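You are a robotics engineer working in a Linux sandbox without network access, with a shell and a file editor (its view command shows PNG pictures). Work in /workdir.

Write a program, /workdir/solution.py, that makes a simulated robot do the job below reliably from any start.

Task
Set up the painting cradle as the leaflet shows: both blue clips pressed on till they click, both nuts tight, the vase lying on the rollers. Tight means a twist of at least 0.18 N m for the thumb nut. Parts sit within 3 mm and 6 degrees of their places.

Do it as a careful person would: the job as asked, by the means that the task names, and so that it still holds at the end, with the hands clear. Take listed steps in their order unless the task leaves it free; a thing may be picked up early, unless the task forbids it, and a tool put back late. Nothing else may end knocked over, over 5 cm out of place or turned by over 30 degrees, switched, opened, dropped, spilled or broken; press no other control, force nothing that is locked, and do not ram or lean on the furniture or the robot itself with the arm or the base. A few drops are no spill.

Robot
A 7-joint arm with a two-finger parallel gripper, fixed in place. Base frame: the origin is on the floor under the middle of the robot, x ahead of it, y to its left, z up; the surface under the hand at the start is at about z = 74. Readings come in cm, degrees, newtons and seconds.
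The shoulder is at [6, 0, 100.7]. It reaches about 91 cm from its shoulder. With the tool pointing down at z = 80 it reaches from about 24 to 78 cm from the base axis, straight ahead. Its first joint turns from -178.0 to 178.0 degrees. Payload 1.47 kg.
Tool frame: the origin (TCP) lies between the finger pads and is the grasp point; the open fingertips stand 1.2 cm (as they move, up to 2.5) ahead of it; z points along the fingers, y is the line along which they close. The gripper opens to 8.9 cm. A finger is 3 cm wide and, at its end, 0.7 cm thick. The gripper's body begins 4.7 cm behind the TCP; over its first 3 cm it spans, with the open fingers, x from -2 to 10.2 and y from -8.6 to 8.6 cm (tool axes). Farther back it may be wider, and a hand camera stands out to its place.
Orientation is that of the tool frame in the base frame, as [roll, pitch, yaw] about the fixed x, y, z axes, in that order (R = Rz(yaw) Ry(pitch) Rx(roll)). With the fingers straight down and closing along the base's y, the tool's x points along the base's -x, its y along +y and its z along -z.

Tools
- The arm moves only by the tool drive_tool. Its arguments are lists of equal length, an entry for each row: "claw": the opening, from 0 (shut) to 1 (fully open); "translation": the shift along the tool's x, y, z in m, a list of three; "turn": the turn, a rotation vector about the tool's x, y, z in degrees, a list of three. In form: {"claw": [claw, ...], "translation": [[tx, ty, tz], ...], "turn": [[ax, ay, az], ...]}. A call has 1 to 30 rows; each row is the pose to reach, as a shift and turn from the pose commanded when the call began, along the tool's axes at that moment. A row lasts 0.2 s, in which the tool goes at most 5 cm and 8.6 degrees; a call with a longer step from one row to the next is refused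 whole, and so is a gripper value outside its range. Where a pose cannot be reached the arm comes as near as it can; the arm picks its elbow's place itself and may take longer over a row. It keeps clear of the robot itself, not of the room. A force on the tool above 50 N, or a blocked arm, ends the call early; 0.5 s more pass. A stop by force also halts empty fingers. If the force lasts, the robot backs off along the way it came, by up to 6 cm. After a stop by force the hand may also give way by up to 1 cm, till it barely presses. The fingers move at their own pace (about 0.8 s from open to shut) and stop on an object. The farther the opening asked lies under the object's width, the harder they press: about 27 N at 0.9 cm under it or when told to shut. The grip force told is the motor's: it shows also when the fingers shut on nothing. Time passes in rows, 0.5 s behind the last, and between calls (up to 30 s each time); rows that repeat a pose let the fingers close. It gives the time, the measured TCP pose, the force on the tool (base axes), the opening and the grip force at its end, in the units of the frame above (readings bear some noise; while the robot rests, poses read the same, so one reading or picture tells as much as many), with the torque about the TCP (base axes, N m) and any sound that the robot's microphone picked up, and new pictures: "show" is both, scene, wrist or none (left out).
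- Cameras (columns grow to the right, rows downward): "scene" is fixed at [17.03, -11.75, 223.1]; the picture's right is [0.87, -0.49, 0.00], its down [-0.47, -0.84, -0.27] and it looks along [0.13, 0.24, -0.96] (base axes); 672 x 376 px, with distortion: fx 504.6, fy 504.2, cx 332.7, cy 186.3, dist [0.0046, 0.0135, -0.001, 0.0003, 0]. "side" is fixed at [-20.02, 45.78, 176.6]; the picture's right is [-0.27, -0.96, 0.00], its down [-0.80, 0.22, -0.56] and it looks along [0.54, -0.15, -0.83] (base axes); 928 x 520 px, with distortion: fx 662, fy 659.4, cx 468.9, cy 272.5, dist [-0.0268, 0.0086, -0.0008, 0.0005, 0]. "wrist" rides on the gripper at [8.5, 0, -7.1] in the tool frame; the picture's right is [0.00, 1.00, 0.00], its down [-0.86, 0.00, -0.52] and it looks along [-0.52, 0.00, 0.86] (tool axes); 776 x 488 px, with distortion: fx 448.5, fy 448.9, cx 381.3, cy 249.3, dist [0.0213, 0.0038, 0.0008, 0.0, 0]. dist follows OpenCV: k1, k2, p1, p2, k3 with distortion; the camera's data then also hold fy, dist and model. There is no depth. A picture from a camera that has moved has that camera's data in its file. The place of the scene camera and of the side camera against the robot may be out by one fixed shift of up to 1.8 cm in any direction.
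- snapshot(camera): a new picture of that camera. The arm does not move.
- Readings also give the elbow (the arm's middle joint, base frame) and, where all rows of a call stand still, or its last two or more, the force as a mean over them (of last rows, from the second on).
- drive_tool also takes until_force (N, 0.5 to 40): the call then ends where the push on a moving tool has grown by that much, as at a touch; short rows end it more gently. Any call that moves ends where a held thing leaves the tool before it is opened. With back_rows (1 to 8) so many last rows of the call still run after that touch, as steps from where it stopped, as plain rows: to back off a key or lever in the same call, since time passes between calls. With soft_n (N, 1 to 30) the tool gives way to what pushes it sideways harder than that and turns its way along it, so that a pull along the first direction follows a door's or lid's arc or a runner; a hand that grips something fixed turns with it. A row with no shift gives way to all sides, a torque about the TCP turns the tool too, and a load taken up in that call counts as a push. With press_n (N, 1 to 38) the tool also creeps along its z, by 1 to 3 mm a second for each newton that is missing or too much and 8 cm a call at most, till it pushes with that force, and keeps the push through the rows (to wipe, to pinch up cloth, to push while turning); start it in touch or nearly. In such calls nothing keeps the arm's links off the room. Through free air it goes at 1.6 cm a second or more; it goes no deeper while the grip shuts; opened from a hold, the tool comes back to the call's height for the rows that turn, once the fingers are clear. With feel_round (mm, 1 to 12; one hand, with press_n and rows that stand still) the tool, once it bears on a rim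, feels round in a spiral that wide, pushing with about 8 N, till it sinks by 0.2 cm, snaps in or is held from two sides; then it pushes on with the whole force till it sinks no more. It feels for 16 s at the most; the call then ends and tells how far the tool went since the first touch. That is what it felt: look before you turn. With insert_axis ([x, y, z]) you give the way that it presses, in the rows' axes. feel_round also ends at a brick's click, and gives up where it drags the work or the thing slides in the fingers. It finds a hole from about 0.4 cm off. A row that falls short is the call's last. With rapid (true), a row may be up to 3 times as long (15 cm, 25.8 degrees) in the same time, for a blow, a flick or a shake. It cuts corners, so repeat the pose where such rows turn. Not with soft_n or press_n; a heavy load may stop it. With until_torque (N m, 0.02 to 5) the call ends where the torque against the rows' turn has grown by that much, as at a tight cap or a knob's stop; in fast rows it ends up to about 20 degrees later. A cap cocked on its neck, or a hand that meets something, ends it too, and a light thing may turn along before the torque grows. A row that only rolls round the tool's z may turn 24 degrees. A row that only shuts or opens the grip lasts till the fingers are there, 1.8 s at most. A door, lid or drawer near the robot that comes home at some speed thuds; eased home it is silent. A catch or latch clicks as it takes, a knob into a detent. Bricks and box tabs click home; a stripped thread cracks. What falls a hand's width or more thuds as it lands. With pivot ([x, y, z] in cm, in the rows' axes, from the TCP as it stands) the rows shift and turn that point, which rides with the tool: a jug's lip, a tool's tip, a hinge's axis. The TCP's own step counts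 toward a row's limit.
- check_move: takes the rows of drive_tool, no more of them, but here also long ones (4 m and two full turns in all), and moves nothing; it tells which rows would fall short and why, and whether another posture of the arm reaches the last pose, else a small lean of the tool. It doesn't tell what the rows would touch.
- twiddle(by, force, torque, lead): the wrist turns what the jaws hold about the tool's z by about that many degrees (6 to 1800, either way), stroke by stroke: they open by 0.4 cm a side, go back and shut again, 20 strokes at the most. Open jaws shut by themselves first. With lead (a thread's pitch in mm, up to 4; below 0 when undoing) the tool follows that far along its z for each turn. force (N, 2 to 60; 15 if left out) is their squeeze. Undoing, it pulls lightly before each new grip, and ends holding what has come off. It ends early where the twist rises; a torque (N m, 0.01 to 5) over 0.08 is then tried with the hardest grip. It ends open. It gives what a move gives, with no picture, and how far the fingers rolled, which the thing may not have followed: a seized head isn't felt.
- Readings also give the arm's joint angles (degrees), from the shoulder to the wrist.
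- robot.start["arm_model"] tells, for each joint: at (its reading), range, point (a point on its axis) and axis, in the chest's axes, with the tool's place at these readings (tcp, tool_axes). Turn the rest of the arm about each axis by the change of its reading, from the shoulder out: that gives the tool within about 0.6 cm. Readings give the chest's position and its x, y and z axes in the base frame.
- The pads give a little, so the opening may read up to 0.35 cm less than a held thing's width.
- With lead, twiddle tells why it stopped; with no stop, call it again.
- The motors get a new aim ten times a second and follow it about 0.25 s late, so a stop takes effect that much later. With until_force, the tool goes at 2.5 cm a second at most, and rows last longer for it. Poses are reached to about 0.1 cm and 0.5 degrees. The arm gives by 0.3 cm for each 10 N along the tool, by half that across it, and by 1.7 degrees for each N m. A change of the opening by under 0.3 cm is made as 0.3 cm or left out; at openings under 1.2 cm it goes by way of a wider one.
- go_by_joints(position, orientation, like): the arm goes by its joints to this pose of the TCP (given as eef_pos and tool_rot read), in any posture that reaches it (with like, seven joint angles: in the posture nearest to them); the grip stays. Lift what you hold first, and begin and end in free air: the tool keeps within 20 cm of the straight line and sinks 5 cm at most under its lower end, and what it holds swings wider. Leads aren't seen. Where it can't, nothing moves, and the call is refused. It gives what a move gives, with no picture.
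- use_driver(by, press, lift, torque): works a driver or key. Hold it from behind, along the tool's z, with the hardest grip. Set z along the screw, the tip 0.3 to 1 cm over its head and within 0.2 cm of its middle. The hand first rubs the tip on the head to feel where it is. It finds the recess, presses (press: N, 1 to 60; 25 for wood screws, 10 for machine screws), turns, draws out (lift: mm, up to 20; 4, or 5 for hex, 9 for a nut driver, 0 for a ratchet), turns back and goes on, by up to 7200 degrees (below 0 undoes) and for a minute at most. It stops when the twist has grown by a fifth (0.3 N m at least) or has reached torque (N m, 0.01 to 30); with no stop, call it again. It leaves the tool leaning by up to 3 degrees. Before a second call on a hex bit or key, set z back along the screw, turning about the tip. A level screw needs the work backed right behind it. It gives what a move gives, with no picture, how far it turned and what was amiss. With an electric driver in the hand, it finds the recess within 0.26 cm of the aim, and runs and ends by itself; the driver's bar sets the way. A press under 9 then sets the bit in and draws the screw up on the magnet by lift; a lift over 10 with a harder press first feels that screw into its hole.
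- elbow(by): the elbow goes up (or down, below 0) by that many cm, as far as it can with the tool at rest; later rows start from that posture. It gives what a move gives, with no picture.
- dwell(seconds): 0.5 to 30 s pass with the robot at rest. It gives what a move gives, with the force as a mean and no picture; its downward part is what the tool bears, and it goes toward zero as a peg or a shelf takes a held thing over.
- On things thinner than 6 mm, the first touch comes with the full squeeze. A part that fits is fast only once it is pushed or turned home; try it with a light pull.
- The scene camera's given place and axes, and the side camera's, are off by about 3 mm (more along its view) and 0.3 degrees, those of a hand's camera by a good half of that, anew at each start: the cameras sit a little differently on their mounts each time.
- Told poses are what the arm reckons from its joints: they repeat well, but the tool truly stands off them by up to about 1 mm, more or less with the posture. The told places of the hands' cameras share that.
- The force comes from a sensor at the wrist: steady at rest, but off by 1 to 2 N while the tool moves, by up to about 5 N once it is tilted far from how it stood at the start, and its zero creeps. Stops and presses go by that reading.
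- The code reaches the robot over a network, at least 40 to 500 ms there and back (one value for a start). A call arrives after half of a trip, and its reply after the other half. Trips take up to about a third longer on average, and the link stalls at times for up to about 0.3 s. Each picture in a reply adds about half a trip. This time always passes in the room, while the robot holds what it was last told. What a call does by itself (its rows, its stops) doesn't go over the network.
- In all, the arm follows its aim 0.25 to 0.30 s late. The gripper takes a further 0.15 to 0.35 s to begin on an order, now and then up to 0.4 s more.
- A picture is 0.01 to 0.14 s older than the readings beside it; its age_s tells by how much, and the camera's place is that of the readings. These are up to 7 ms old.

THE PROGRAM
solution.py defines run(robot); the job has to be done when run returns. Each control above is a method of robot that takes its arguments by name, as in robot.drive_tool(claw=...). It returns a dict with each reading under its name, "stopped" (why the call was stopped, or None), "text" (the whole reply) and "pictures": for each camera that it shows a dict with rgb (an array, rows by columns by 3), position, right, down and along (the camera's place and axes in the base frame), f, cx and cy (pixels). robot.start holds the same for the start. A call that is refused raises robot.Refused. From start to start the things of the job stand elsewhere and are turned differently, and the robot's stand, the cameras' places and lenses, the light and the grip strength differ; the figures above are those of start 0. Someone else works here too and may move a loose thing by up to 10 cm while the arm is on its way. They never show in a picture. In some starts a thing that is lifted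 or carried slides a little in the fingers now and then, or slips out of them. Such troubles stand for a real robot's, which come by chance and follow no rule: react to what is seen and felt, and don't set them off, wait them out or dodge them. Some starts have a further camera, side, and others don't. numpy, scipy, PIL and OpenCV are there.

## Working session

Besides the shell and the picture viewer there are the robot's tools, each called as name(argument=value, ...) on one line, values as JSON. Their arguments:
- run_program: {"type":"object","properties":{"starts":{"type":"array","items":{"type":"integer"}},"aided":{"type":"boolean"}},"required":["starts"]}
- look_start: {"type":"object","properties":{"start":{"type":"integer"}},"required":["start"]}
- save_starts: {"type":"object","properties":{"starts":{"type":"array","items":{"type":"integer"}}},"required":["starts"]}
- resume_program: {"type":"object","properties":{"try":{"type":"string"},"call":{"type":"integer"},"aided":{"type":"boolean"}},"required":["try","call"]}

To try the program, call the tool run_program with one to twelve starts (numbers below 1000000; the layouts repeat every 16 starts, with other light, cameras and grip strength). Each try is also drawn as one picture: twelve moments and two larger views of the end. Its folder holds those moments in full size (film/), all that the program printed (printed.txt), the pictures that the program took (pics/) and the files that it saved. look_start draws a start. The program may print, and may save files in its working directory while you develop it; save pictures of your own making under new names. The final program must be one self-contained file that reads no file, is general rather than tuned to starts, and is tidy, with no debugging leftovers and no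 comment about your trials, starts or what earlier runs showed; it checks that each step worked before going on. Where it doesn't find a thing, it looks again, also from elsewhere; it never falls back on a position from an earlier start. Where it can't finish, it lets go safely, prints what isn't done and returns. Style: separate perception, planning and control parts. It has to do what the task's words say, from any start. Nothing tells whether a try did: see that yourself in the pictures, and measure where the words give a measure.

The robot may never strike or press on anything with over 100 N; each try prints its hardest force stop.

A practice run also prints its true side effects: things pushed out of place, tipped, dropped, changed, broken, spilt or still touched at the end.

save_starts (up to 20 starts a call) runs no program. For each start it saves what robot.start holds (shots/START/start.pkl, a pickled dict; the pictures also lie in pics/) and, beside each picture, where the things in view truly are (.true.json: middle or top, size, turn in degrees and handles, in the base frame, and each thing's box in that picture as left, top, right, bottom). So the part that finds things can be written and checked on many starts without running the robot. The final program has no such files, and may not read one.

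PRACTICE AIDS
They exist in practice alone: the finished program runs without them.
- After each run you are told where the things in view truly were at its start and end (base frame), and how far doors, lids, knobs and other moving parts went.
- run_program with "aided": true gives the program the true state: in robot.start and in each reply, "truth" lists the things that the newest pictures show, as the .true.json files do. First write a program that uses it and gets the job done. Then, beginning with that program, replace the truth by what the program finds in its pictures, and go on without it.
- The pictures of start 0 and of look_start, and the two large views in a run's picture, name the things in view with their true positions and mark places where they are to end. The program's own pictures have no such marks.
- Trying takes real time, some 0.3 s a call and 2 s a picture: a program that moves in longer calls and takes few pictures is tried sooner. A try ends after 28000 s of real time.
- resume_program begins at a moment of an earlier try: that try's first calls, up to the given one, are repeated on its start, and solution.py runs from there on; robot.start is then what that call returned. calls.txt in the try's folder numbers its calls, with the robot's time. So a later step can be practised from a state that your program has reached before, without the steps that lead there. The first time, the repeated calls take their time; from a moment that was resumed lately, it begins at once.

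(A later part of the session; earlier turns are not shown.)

View /workdir/tmp/m0.png

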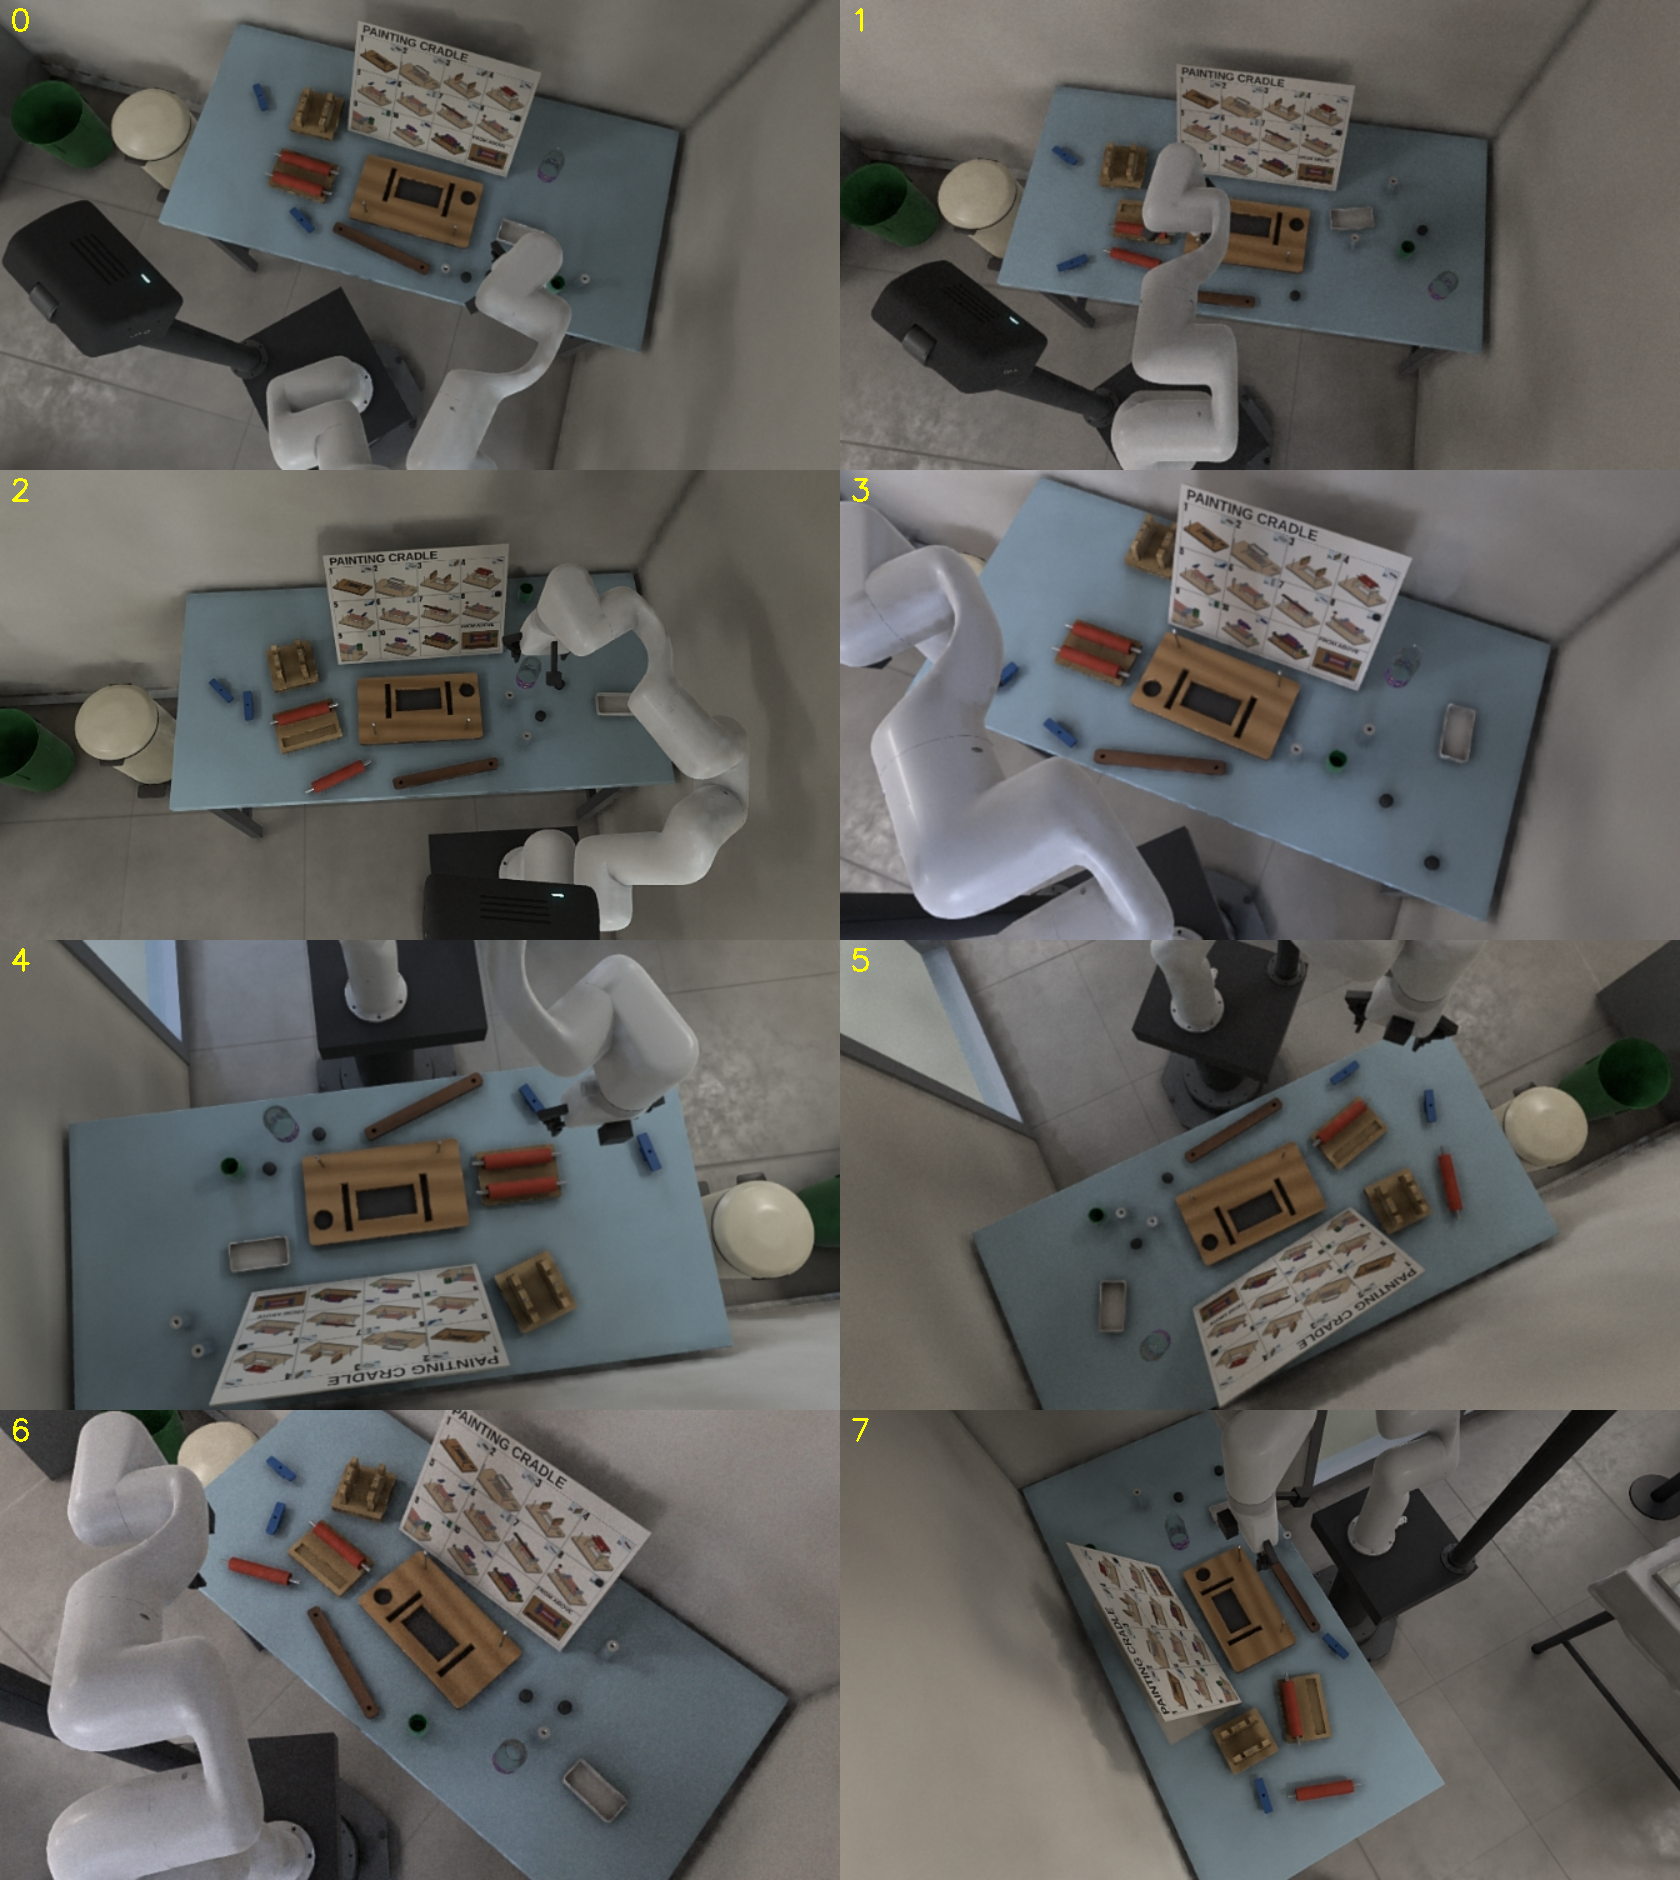

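View /workdir/tmp/m1.png

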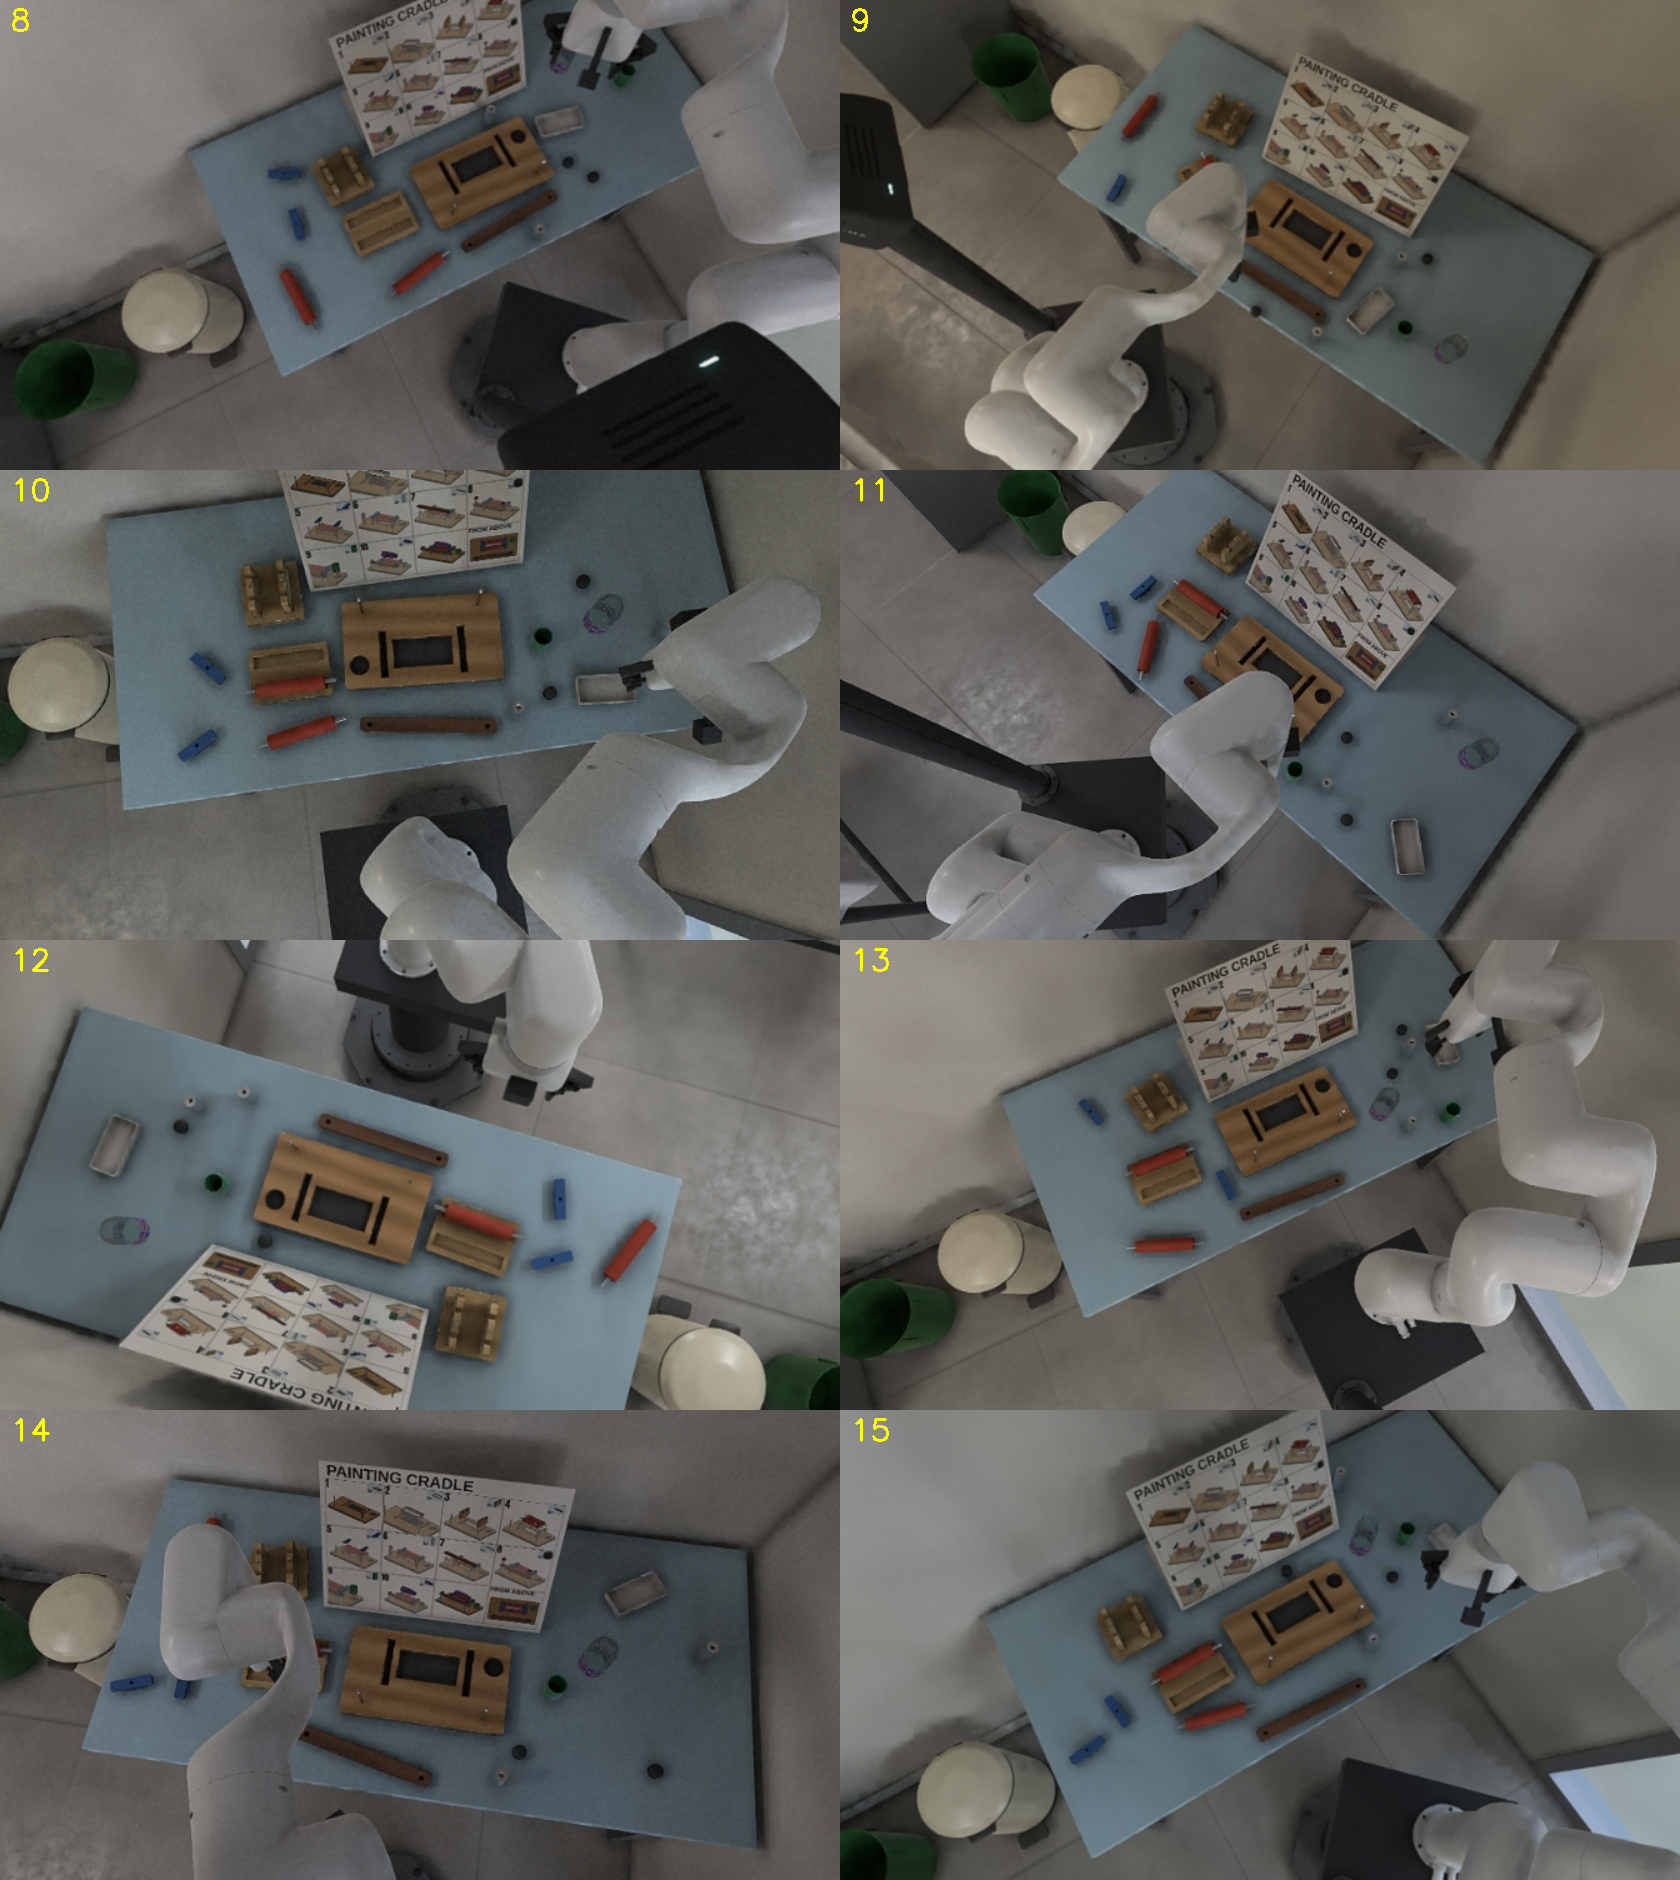

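```bash
cd /workdir; cat > tmp/tr.py <<'E'
import json,glob,math
for s in range(16):
    T={}
    for c in ['scene','side','wrist']:
        for t in json.load(open(f'shots/{s}/pics/000_{c}.true.json'))['things']:
            T[(t['name'],tuple(t['centre']))]=t
    print('--',s)
    print('; '.join(f"{k[0].split()[-1]} {k[1][0]},{k[1][1]},{k[1][2]} y{t['yaw']:.0f} r{math.hypot(k[1][0]-6,k[1][1]):.0f}"+(f" tilt{t['tilt']}" if t['tilt'] else '') for k,t in sorted(T.items())))
S={}
for s in range(16):
    for c in ['scene','side','wrist']:
        for t in json.load(open(f'shots/{s}/pics/000_{c}.true.json'))['things']:
            S.setdefault(t['name'],set()).add((tuple(t['size']),tuple(t['foot_top_z']),tuple(sorted(set(t)-{'box'}))[:0]))
            if set(t)-{'name','centre','size','yaw','tilt','foot_top_z','box'}: print(t)
for k,v in S.items(): print(k,v)
E
python3 tmp/tr.py
```

```text
-- 0
cup 60.4,-3.4,76.4 y-157 r55; base 42.4,31.1,79.0 y-45 r48; pan 60.0,10.8,74.9 y131 r55; vase 74.7,21.6,80.0 y177 r72; rest 29.1,25.0,74.6 y-55 r34; clip 15.7,40.6,74.9 y-167 r42; clip 21.4,75.4,74.9 y-9 r77; pillar 39.4,12.1,76.9 y1 r36; pillar 66.1,-5.8,76.9 y-177 r60; roller 19.2,49.1,76.2 y-48 r51; roller 23.3,52.8,76.2 y-48 r56; cheek 29.7,65.9,78.0 y-44 r70; cheek 34.0,61.7,78.0 y-44 r68; nut 43.3,8.7,74.9 y105 r38; nut 48.7,6.1,74.9 y-146 r43
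-- 1
cup 71.2,3.6,76.4 y-16 r65; base 42.4,31.1,79.0 y-45 r48; pan 66.2,18.4,74.9 y-33 r63; vase 71.4,-8.8,80.0 y127 r66; rest 23.9,24.3,74.6 y137 r30; clip 2.7,50.8,74.9 y-104 r51; clip 16.5,77.9,74.9 y18 r79; pillar 62.0,13.0,76.9 y-24 r57; pillar 79.6,19.0,76.9 y-146 r76; holder 23.3,49.5,74.7 y-45 r52; roller 16.0,42.3,75.4 y127 r43; roller 21.3,47.5,76.2 y-45 r50; cheek 25.1,67.7,78.0 y-41 r70; cheek 29.6,63.7,78.0 y-41 r68; nut 42.2,11.1,74.9 y-176 r38; nut 78.7,5.3,74.9 y80 r73
-- 2
cup 77.2,-7.6,76.4 y-166 r72; base 47.0,22.0,79.0 y-90 r47; pan 45.4,-27.3,74.9 y86 r48; vase 53.5,-5.3,80.0 y-86 r48; rest 30.4,16.5,74.6 y-81 r29; clip 50.0,64.0,74.9 y95 r78; clip 54.4,70.9,74.9 y133 r86; leaflet 70.3,21.0,87.3 y-89 r68; pillar 37.1,-2.7,76.9 y-25 r31; pillar 47.6,0.1,76.9 y-100 r42; roller 30.9,42.1,75.4 y-67 r49; roller 46.9,50.3,76.2 y-76 r65; cheek 59.5,56.2,78.0 y-78 r78; cheek 60.7,50.4,78.0 y-78 r74; nut 43.6,-7.7,74.9 y-162 r38; nut 51.6,-13.5,74.9 y-114 r48
-- 3
cup 47.2,20.6,76.4 y87 r46; base 31.7,43.0,79.0 y133 r50; pan 71.6,16.3,74.9 y-129 r68; vase 67.0,31.8,80.0 y-56 r69; rest 16.4,34.7,74.6 y150 r36; clip -6.5,63.8,74.9 y114 r65; clip 0.8,47.9,74.9 y-152 r48; pillar 40.9,25.3,76.9 y-147 r43; pillar 54.9,23.2,76.9 y173 r54; holder 13.1,61.4,74.7 y-45 r62; roller 11.2,59.4,76.2 y-45 r60; roller 15.1,63.4,76.2 y-45 r64; cheek 31.1,81.5,78.0 y-45 r85; cheek 35.3,77.3,78.0 y-45 r83; nut 52.9,10.3,74.9 y-162 r48; nut 55.1,-3.1,74.9 y51 r49
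-- 4
cup 39.2,-30.9,76.4 y1 r45; base 47.0,-3.0,79.0 y-90 r41; pan 55.8,-27.7,74.9 y90 r57; vase 32.4,-20.7,80.0 y13 r34; rest 31.1,6.6,74.6 y110 r26; clip 33.1,27.9,74.9 y116 r39; clip 45.9,48.3,74.9 y102 r63; pillar 66.1,-41.9,76.9 y86 r73; pillar 71.4,-38.4,76.9 y-70 r76; holder 46.9,22.7,74.7 y-90 r47; roller 44.1,22.7,76.2 y-90 r44; roller 49.8,22.7,76.2 y-90 r49; cheek 68.2,25.1,78.0 y-71 r67; cheek 70.1,19.4,78.0 y-71 r67; nut 34.0,-14.4,74.9 y-81 r31; nut 39.7,-24.6,74.9 y159 r42
-- 5
cup 59.9,-3.2,76.4 y-29 r54; base 46.0,27.6,79.0 y-45 r49; pan 77.4,6.4,74.9 y19 r72; vase 81.3,18.7,80.0 y129 r78; rest 31.3,18.3,74.6 y-39 r31; clip 10.1,38.2,74.9 y55 r38; clip 11.2,59.3,74.9 y114 r60; pillar 57.1,9.0,76.9 y-166 r52; pillar 57.5,2.0,76.9 y147 r52; holder 23.3,43.5,74.7 y-31 r47; roller 21.8,41.1,76.2 y-31 r44; roller 26.8,68.7,75.4 y29 r72; cheek 32.5,60.8,78.0 y-45 r66; cheek 36.8,56.6,78.0 y-45 r64; nut 46.8,7.8,74.9 y161 r42; nut 63.1,6.4,74.9 y-72 r57
-- 6
cup 32.1,21.2,76.4 y134 r34; base 37.7,40.8,79.0 y127 r52; pan 62.9,7.3,74.9 y130 r57; vase 47.8,13.9,80.0 y77 r44; rest 18.4,35.4,74.6 y-64 r38; clip 5.6,67.8,74.9 y-19 r68; clip 6.8,80.1,74.9 y-135 r80; pillar 54.4,17.6,76.9 y-133 r52; pillar 69.6,32.9,76.9 y-98 r72; holder 16.9,57.9,74.7 y-46 r59; roller 2.5,55.6,75.4 y159 r56; roller 18.9,59.9,76.2 y-46 r61; cheek 21.7,74.1,78.0 y-21 r76; cheek 27.3,71.9,78.0 y-21 r75; nut 53.1,25.7,74.9 y49 r54; nut 60.2,22.9,74.9 y-146 r59
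-- 7
cup 73.7,-28.5,76.4 y8 r73; base 47.0,2.0,79.0 y-90 r41; pan 35.7,-23.9,74.9 y-8 r38; vase 51.9,-22.3,80.0 y-5 r51; rest 32.8,3.8,74.6 y-89 r27; clip 30.8,22.4,74.9 y14 r33; clip 63.0,44.5,74.9 y-10 r72; leaflet 68.3,3.2,87.3 y-87 r62; pillar 27.6,-7.9,76.9 y134 r23; pillar 56.0,-37.6,76.9 y-28 r63; roller 48.0,30.9,76.2 y-109 r52; roller 50.6,50.0,75.4 y-20 r67; cheek 61.0,29.0,78.0 y-90 r62; cheek 61.0,35.0,78.0 y-90 r65; nut 32.7,-37.1,74.9 y-161 r46; nut 46.4,-34.7,74.9 y12 r53
-- 8
cup 73.6,8.8,76.4 y-173 r68; base 38.9,34.7,79.0 y-45 r48; pan 57.3,20.4,74.9 y-56 r55; vase 72.9,24.4,80.0 y174 r71; rest 29.8,25.0,74.6 y-41 r35; clip 13.4,71.0,74.9 y-53 r71; clip 24.0,78.3,74.9 y19 r80; leaflet 56.5,52.2,87.3 y-45 r73; pillar 28.4,18.8,76.9 y-140 r29; pillar 52.9,37.1,76.9 y-92 r60; roller -1.9,64.6,75.4 y-131 r65; roller 11.5,41.0,75.4 y146 r41; cheek 25.4,67.1,78.0 y-44 r70; cheek 29.8,62.9,78.0 y-44 r67; nut 46.3,9.4,74.9 y149 r41; nut 48.0,15.8,74.9 y-174 r45
-- 9
cup 70.7,1.1,76.4 y28 r65; base 53.0,27.6,79.0 y-45 r55; pan 64.9,7.0,74.9 y-148 r59; vase 79.2,-5.3,80.0 y-90 r73; rest 44.9,16.1,74.6 y-44 r42; clip 10.3,48.5,74.9 y147 r49; clip 27.0,30.8,74.9 y12 r37; pillar 51.1,3.6,76.9 y-35 r45; pillar 73.9,17.2,76.9 y-111 r70; holder 32.6,45.0,74.7 y-72 r52; roller 18.4,67.9,75.4 y-131 r69; roller 35.3,45.9,76.2 y-72 r54; cheek 37.5,64.6,78.0 y-39 r72; cheek 42.2,60.9,78.0 y-39 r71; nut 38.8,11.7,74.9 y171 r35; nut 81.3,17.0,74.9 y30 r77
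-- 10
cup 45.7,-24.2,76.4 y94 r46; base 49.1,-2.1,79.0 y86 r43; pan 34.9,-35.0,74.9 y85 r45; vase 48.3,-36.0,80.0 y143 r56; rest 32.9,-1.0,74.6 y-99 r27; clip 35.2,41.9,74.9 y30 r51; clip 49.6,38.8,74.9 y-48 r58; pillar 33.1,-17.3,76.9 y-120 r32; pillar 44.4,-47.9,76.9 y-177 r61; roller 34.9,22.5,75.4 y-80 r37; roller 43.7,23.5,76.2 y-90 r44; cheek 62.6,22.3,78.0 y-89 r61; cheek 62.6,28.3,78.0 y-89 r63; nut 35.7,-24.6,74.9 y-97 r39; nut 56.5,-35.0,74.9 y21 r61
-- 11
cup 45.6,15.5,76.4 y49 r43; base 42.4,38.2,79.0 y-45 r53; pan 67.5,-1.5,74.9 y89 r62; vase 84.5,16.1,80.0 y133 r80; rest 30.7,29.6,74.6 y-52 r39; clip 4.1,57.1,74.9 y16 r57; clip 12.7,64.3,74.9 y-47 r65; pillar 51.8,12.1,76.9 y114 r47; pillar 80.6,25.0,76.9 y-6 r79; roller 14.0,47.9,75.4 y78 r49; roller 26.7,59.5,76.2 y-43 r63; cheek 31.8,76.6,78.0 y-44 r81; cheek 36.1,72.5,78.0 y-44 r79; nut 55.8,4.7,74.9 y56 r50; nut 58.1,22.6,74.9 y-12 r57
-- 12
cup 61.3,-21.0,76.4 y-72 r59; base 57.0,2.0,79.0 y-90 r51; pan 59.9,-42.3,74.9 y-5 r69; vase 74.0,-33.4,80.0 y-54 r76; rest 44.5,5.8,74.6 y-92 r39; clip 45.9,40.6,74.9 y107 r57; clip 57.0,42.1,74.9 y-150 r66; pillar 43.9,-20.7,76.9 y-3 r43; pillar 48.2,-29.6,76.9 y-30 r52; holder 57.1,27.0,74.7 y-94 r58; roller 51.3,55.4,75.4 y158 r72; roller 54.3,27.2,76.2 y-94 r55; cheek 72.0,34.0,78.0 y-85 r74; cheek 72.5,28.0,78.0 y-85 r72; nut 52.9,-31.8,74.9 y5 r57; nut 69.0,-9.7,74.9 y72 r64
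-- 13
cup 36.2,-33.7,76.4 y-16 r45; base 52.0,2.0,79.0 y-90 r46; pan 53.2,-42.5,74.9 y167 r64; vase 44.3,-19.9,80.0 y3 r43; rest 34.6,8.8,74.6 y-95 r30; clip 43.7,21.6,74.9 y-90 r43; clip 74.2,43.1,74.9 y-74 r81; leaflet 74.5,-4.2,87.3 y-89 r69; pillar 37.8,-23.5,76.9 y-128 r40; pillar 55.3,-33.4,76.9 y-55 r60; roller 37.1,39.6,75.4 y-112 r50; roller 55.4,33.1,76.2 y-93 r59; cheek 69.3,31.0,78.0 y-82 r70; cheek 70.2,25.1,78.0 y-82 r69; nut 51.6,-27.5,74.9 y-21 r53; nut 61.1,-35.7,74.9 y-175 r66
-- 14
cup 59.9,15.6,76.4 y145 r56; base 42.4,31.1,79.0 y-45 r48; pan 85.6,20.7,74.9 y168 r82; vase 69.3,15.0,80.0 y60 r65; rest 24.9,26.6,74.6 y-57 r33; clip -1.7,63.0,74.9 y65 r63; clip 6.3,58.1,74.9 y-40 r58; pillar 41.6,9.0,76.9 y-15 r37; pillar 86.7,4.0,76.9 y-150 r81; holder 23.2,49.6,74.7 y-42 r52; roller 24.3,78.5,75.4 y56 r81; roller 25.0,51.7,76.2 y-42 r55; cheek 29.7,67.4,78.0 y-33 r71; cheek 34.7,64.2,78.0 y-33 r70; nut 47.6,10.5,74.9 y68 r43; nut 64.8,-6.5,74.9 y-172 r59
-- 15
cup 69.2,19.2,76.4 y171 r66; base 42.4,38.2,79.0 y-45 r53; pan 69.6,8.0,74.9 y48 r64; vase 64.7,28.4,80.0 y38 r65; rest 24.0,30.7,74.6 y132 r36; clip 4.0,73.0,74.9 y52 r73; clip 13.1,69.8,74.9 y142 r70; pillar 40.8,21.9,76.9 y-11 r41; pillar 79.9,37.1,76.9 y90 r83; roller 17.4,49.7,75.4 y-59 r51; roller 26.4,58.9,76.2 y-44 r62; cheek 29.3,75.9,78.0 y-47 r79; cheek 33.4,71.6,78.0 y-47 r77; nut 54.0,43.5,74.9 y-27 r65; nut 58.6,19.8,74.9 y-171 r56
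cradle base {((30.0, 17.0, 10.1), (74.0, 84.1), ())}
drip pan {((10.9, 5.4, 1.8), (74.0, 75.8), ())}
slotted cheek {((1.2, 9.0, 6.4), (74.8, 81.2), ())}
rubber roller {((17.2, 2.8, 2.8), (74.8, 77.6), ()), ((17.2, 2.8, 2.8), (74.0, 76.8), ())}
rest pillar {((2.2, 2.2, 5.8), (74.0, 79.8), ())}
hand rest {((25.6, 2.8, 1.2), (74.0, 75.2), ())}
brush cup {((3.6, 3.6, 4.8), (74.0, 78.8), ())}
half painted vase {((5.0, 5.0, 12.1), (74.0, 86.1), ())}
keeper clip {((2.0, 7.6, 1.8), (74.0, 75.8), ())}
thumb nut {((2.6, 2.6, 1.8), (74.0, 75.8), ())}
roller holder {((15.2, 10.4, 1.4), (74.0, 75.4), ())}
leaflet {((42.0, 19.3, 26.5), (74.0, 100.5), ())}
```

```bash
cd /workdir; cat > tmp/lib0.py <<'E'
import numpy as np, cv2, pickle, json
from scipy.spatial.transform import Rotation as Rot, Slerp
def Rof(r): return Rot.from_euler('xyz',r['tool_rot'],degrees=True).as_matrix()
def Rz(a): return Rot.from_euler('z',a,degrees=True).as_matrix()
def Ry(a): return Rot.from_euler('y',a,degrees=True).as_matrix()
def Rx(a): return Rot.from_euler('x',a,degrees=True).as_matrix()
DOWN=np.diag([-1.,1,-1])
CAMP=np.array([8.5,0,-7.1]); CAMA=np.array([-0.517,0,0.856])
class Arm:
    def __init__(s,robot):
        s.robot=robot; s.r=robot.start; s.claw=1.0; s.n=0
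    @property
    def p(s): return np.array(s.r['eef_pos'])
    @property
    def R(s): return Rof(s.r)
    def go(s,p,R=None,claw=None,step=4.0,hold=0,**kw):
        if claw is not None: s.claw=claw
        if R is None: R=s.R
        for _ in range(4):
            R0=s.R; d=R0.T@(np.array(p,float)-s.p); w=Rot.from_matrix(R0.T@R).as_rotvec(degrees=True)
            n=max(1,int(np.ceil(max(np.linalg.norm(d)/step,np.linalg.norm(w)/8))))
            f=np.minimum(np.arange(1,min(n+hold,30)+1)/n,1)
            s.r=s.robot.drive_tool(claw=[s.claw]*len(f),translation=[(d*k/100).tolist() for k in f],turn=[(w*k).tolist() for k in f],**kw)
            if n<=30: break
        return s.r
    def snap(s,name,cam='wrist'):
        r=s.robot.snapshot(camera=cam)
        pickle.dump(r,open(f'{name}.pkl','wb'))
        return r
    def look(s,target,dist,R,name):
        p=np.array(target)-R@CAMA*dist-R@CAMP
        s.go(p,R)
        print(name,np.round(p,1),s.r['eef_pos'],s.r['tool_rot'],s.r['stopped'],s.r['joint angles'])
        return s.snap(name)
E
cat tmp/lib0.py > solution.py; cat >> solution.py <<'E'
def run(robot):
    a=Arm(robot)
    c=np.array([68.3,3.2,87.3]); Z=Rz(3)
    R=Z@Ry(-31)@DOWN
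    a.go([35,3,108],R)
    print(a.r['text'])
    a.look(c,36,R,'leaf')
    up=Z@np.array([0.47,0,0.88]); side=Z@np.array([0,1.,0])
    for i,v in enumerate([7,-1,-8]):
        for j,u in enumerate([15,5,-5,-15]):
            a.look(c+up*v+side*u+Z@np.array([-1.,0,0]),19,R if i<2 else Z@Ry(-15)@DOWN,f'leaf_{i}{j}')
    print(a.r['text'])
E
```

```text
(no output)
```

run_program(starts=[7], aided=true)

```text
start 7: the program ran to its end; ended at 21 s after 27 calls; force stops 0; side effects: none; picture: runs/003_start7/film.png
truly, at the start (base frame, cm): cradle base middle [47.0, 2.0, 79.0], turned -90.0 degrees; drip pan middle [35.7, -23.9, 74.9], turned -8.0 degrees; slotted cheek middle [61.0, 35.0, 78.0], turned -90.0 degrees; rubber roller middle [50.6, 50.0, 75.4], turned -20.0 degrees; rest pillar middle [27.6, -7.9, 76.9], turned 134.0 degrees; slotted cheek middle [61.0, 29.0, 78.0], turned -90.0 degrees; rubber roller middle [48.0, 30.9, 76.2], turned -109.0 degrees; rest pillar middle [56.0, -37.6, 76.9], turned -28.0 degrees; hand rest middle [32.8, 3.8, 74.6], turned -89.0 degrees; brush cup middle [73.7, -28.5, 76.4], turned 8.0 degrees; half painted vase middle [51.9, -22.3, 80.0], turned -5.0 degrees; keeper clip middle [30.8, 22.4, 74.9], turned 14.0 degrees; thumb nut middle [46.4, -34.7, 74.9], turned 12.0 degrees; keeper clip middle [63.0, 44.5, 74.9], turned -10.0 degrees; thumb nut middle [32.7, -37.1, 74.9], turned -161.0 degrees; leaflet middle [68.3, 3.2, 87.3], turned -87.0 degrees
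truly, at the end (base frame, cm): cradle base middle [47.0, 2.0, 79.0], turned -90.0 degrees; drip pan middle [35.7, -23.9, 74.9], turned -8.0 degrees; slotted cheek middle [61.0, 35.0, 78.0], turned -90.0 degrees; rubber roller middle [50.6, 50.0, 75.4], turned -20.0 degrees; rest pillar middle [27.6, -7.9, 76.9], turned 134.0 degrees; slotted cheek middle [61.0, 29.0, 78.0], turned -90.0 degrees; rubber roller middle [48.0, 30.9, 76.2], turned -109.0 degrees; rest pillar middle [56.0, -37.6, 76.9], turned -28.0 degrees; hand rest middle [32.8, 3.8, 74.6], turned -89.0 degrees; brush cup middle [73.7, -28.5, 76.4], turned 8.0 degrees; half painted vase middle [51.9, -22.3, 80.0], turned -5.0 degrees; keeper clip middle [30.8, 22.4, 74.9], turned 14.0 degrees; thumb nut middle [46.4, -34.7, 74.9], turned 12.0 degrees; keeper clip middle [63.0, 44.5, 74.9], turned -10.0 degrees; thumb nut middle [32.7, -37.1, 74.9], turned -161.0 degrees; leaflet middle [68.3, 3.2, 87.3], turned -87.0 degrees
time_s: 1.5
eef_pos: [34.97, 2.93, 108.04]
tool_rot: [179.8, 31.2, -177.2]
contact_force: [0.9, -0.6, 0.8]
ft_torque: [0.09, 0.16, 0.04]
gripper_width: 8.88
gripper_force: 0.1
joint angles: [60.5, -77.1, -25.1, 151.6, -47.1, 80.6, -134.9]
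elbow: [-5.61, -25.0, 111.89]
joints allow a turn about the tool's z of: [290.0, -50.0]
chest position: [-0.0, -0.02, 100.71]
chest axes: [[1.0, 0.0, 0.0], [0.0, 1.0, 0.0], [0.0, 0.0, 1.0]]
leaf [ 47.4   2.1 102.4] [47.46, 2.17, 102.32] [-179.6, 30.9, -176.8] None [69.9, -60.5, -51.1, 144.5, -64.9, 62.6, -133.8]
leaf_00 [ 64.   18.  100.6] [63.93, 17.99, 100.73] [-179.9, 30.9, -177.1] None [127.2, -34.9, -94.0, 109.6, -63.4, 51.2, -124.3]
leaf_01 [ 64.5   8.  100.6] [64.48, 8.16, 100.51] [179.8, 31.1, -176.8] None [110.0, -38.5, -87.9, 114.6, -63.6, 48.0, -134.0]
leaf_02 [ 65.   -2.  100.6] [65.0, -2.02, 100.65] [179.7, 31.2, -176.8] None [98.7, -44.1, -86.2, 114.5, -63.1, 47.8, -146.0]
leaf_03 [ 65.5 -12.  100.6] [65.5, -11.97, 100.61] [180.0, 30.5, -177.1] None [93.2, -49.3, -87.7, 109.6, -61.5, 50.1, -158.3]
leaf_10 [60.2 17.8 93.6] [60.37, 17.71, 93.49] [-179.6, 30.9, -177.4] None [124.6, -33.5, -97.1, 121.4, -72.0, 42.9, -113.6]
leaf_11 [60.7  7.8 93.6] [60.77, 7.82, 93.62] [179.8, 31.4, -176.8] None [105.3, -36.8, -91.0, 126.6, -72.3, 38.0, -125.2]
leaf_12 [61.2 -2.2 93.6] [61.25, -2.11, 93.68] [179.6, 31.0, -176.8] None [93.2, -42.7, -90.1, 126.5, -70.6, 37.6, -139.3]
leaf_13 [ 61.8 -12.2  93.6] [61.71, -12.13, 93.58] [-179.9, 30.7, -177.2] None [86.6, -49.4, -91.8, 122.0, -69.1, 40.1, -153.0]
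leaf_20 [59.1 17.7 88.8] [59.26, 17.65, 88.61] [-179.6, 15.3, -177.2] None [133.5, -42.5, -102.7, 114.1, -61.4, 55.0, -123.8]
leaf_21 [59.6  7.8 88.8] [59.66, 7.76, 88.75] [-180.0, 15.0, -176.9] None [116.8, -43.6, -98.0, 118.6, -61.0, 53.3, -134.7]
leaf_22 [60.2 -2.2 88.8] [60.15, -2.23, 88.78] [180.0, 15.0, -176.8] None [104.5, -46.6, -96.6, 118.6, -61.0, 53.4, -146.4]
leaf_23 [ 60.7 -12.2  88.8] [60.62, -12.24, 88.7] [179.9, 15.0, -177.1] None [97.1, -50.7, -97.9, 114.1, -60.8, 55.0, -158.5]
time_s: 21.1
eef_pos: [60.62, -12.24, 88.7]
tool_rot: [179.9, 15.0, -177.1]
contact_force: [-0.1, -0.1, 0.2]
ft_torque: [0.02, -0.01, 0.0]
gripper_width: 8.88
gripper_force: 0.1
joint angles: [97.1, -50.7, -97.9, 114.1, -60.8, 55.0, -158.5]
elbow: [14.0, -22.32, 118.7]
joints allow a turn about the tool's z of: [360.0, -20.0]
chest position: [-0.0, -0.02, 100.71]
chest axes: [[1.0, -0.0001, 0.0], [0.0001, 1.0, 0.0], [0.0, 0.0, 1.0]]
```

```bash
cd /workdir; ls runs/003_start7 runs/003_start7/pics; cat runs/003_start7/calls.txt | head -8; cat > tmp/v.py <<'E'
import pickle, numpy as np, cv2
def L(n): return cv2.rotate(pickle.load(open(f'runs/003_start7/{n}.pkl','rb'))['pictures']['wrist']['rgb'][:,:,::-1],cv2.ROTATE_180)
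cv2.imwrite('tmp/a.png',cv2.resize(L('leaf'),None,fx=2,fy=2,interpolation=cv2.INTER_CUBIC))
for i in range(3):
    ims=[cv2.resize(L(f'leaf_{i}{j}')[100:420,170:620],None,fx=2,fy=2,interpolation=cv2.INTER_CUBIC) for j in range(4)]
    cv2.imwrite(f'tmp/l{i}.png',np.vstack([np.hstack(ims[:2]),np.hstack(ims[2:])]))
E
python3 tmp/v.py
```

```text
runs/003_start7:
calls.txt
film
film.png
leaf.pkl
leaf_00.pkl
leaf_01.pkl
leaf_02.pkl
leaf_03.pkl
leaf_10.pkl
leaf_11.pkl
leaf_12.pkl
leaf_13.pkl
leaf_20.pkl
leaf_21.pkl
leaf_22.pkl
leaf_23.pkl
pics
printed.txt
solution.py

runs/003_start7/pics:
000_scene.json
000_scene.png
000_side.json
000_side.png
000_wrist.json
000_wrist.png
003_wrist.json
003_wrist.png
005_wrist.json
005_wrist.png
008_wrist.json
008_wrist.png
010_wrist.json
010_wrist.png
012_wrist.json
012_wrist.png
014_wrist.json
014_wrist.png
017_wrist.json
017_wrist.png
019_wrist.json
019_wrist.png
021_wrist.json
021_wrist.png
023_wrist.json
023_wrist.png
026_wrist.json
026_wrist.png
028_wrist.json
028_wrist.png
030_wrist.json
030_wrist.png
1 1.5 s drive_tool
2 3.0 s drive_tool
3 3.1 s snapshot
4 4.9 s drive_tool
5 4.9 s snapshot
6 6.1 s drive_tool
7 6.2 s snapshot
8 7.4 s drive_tool
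```

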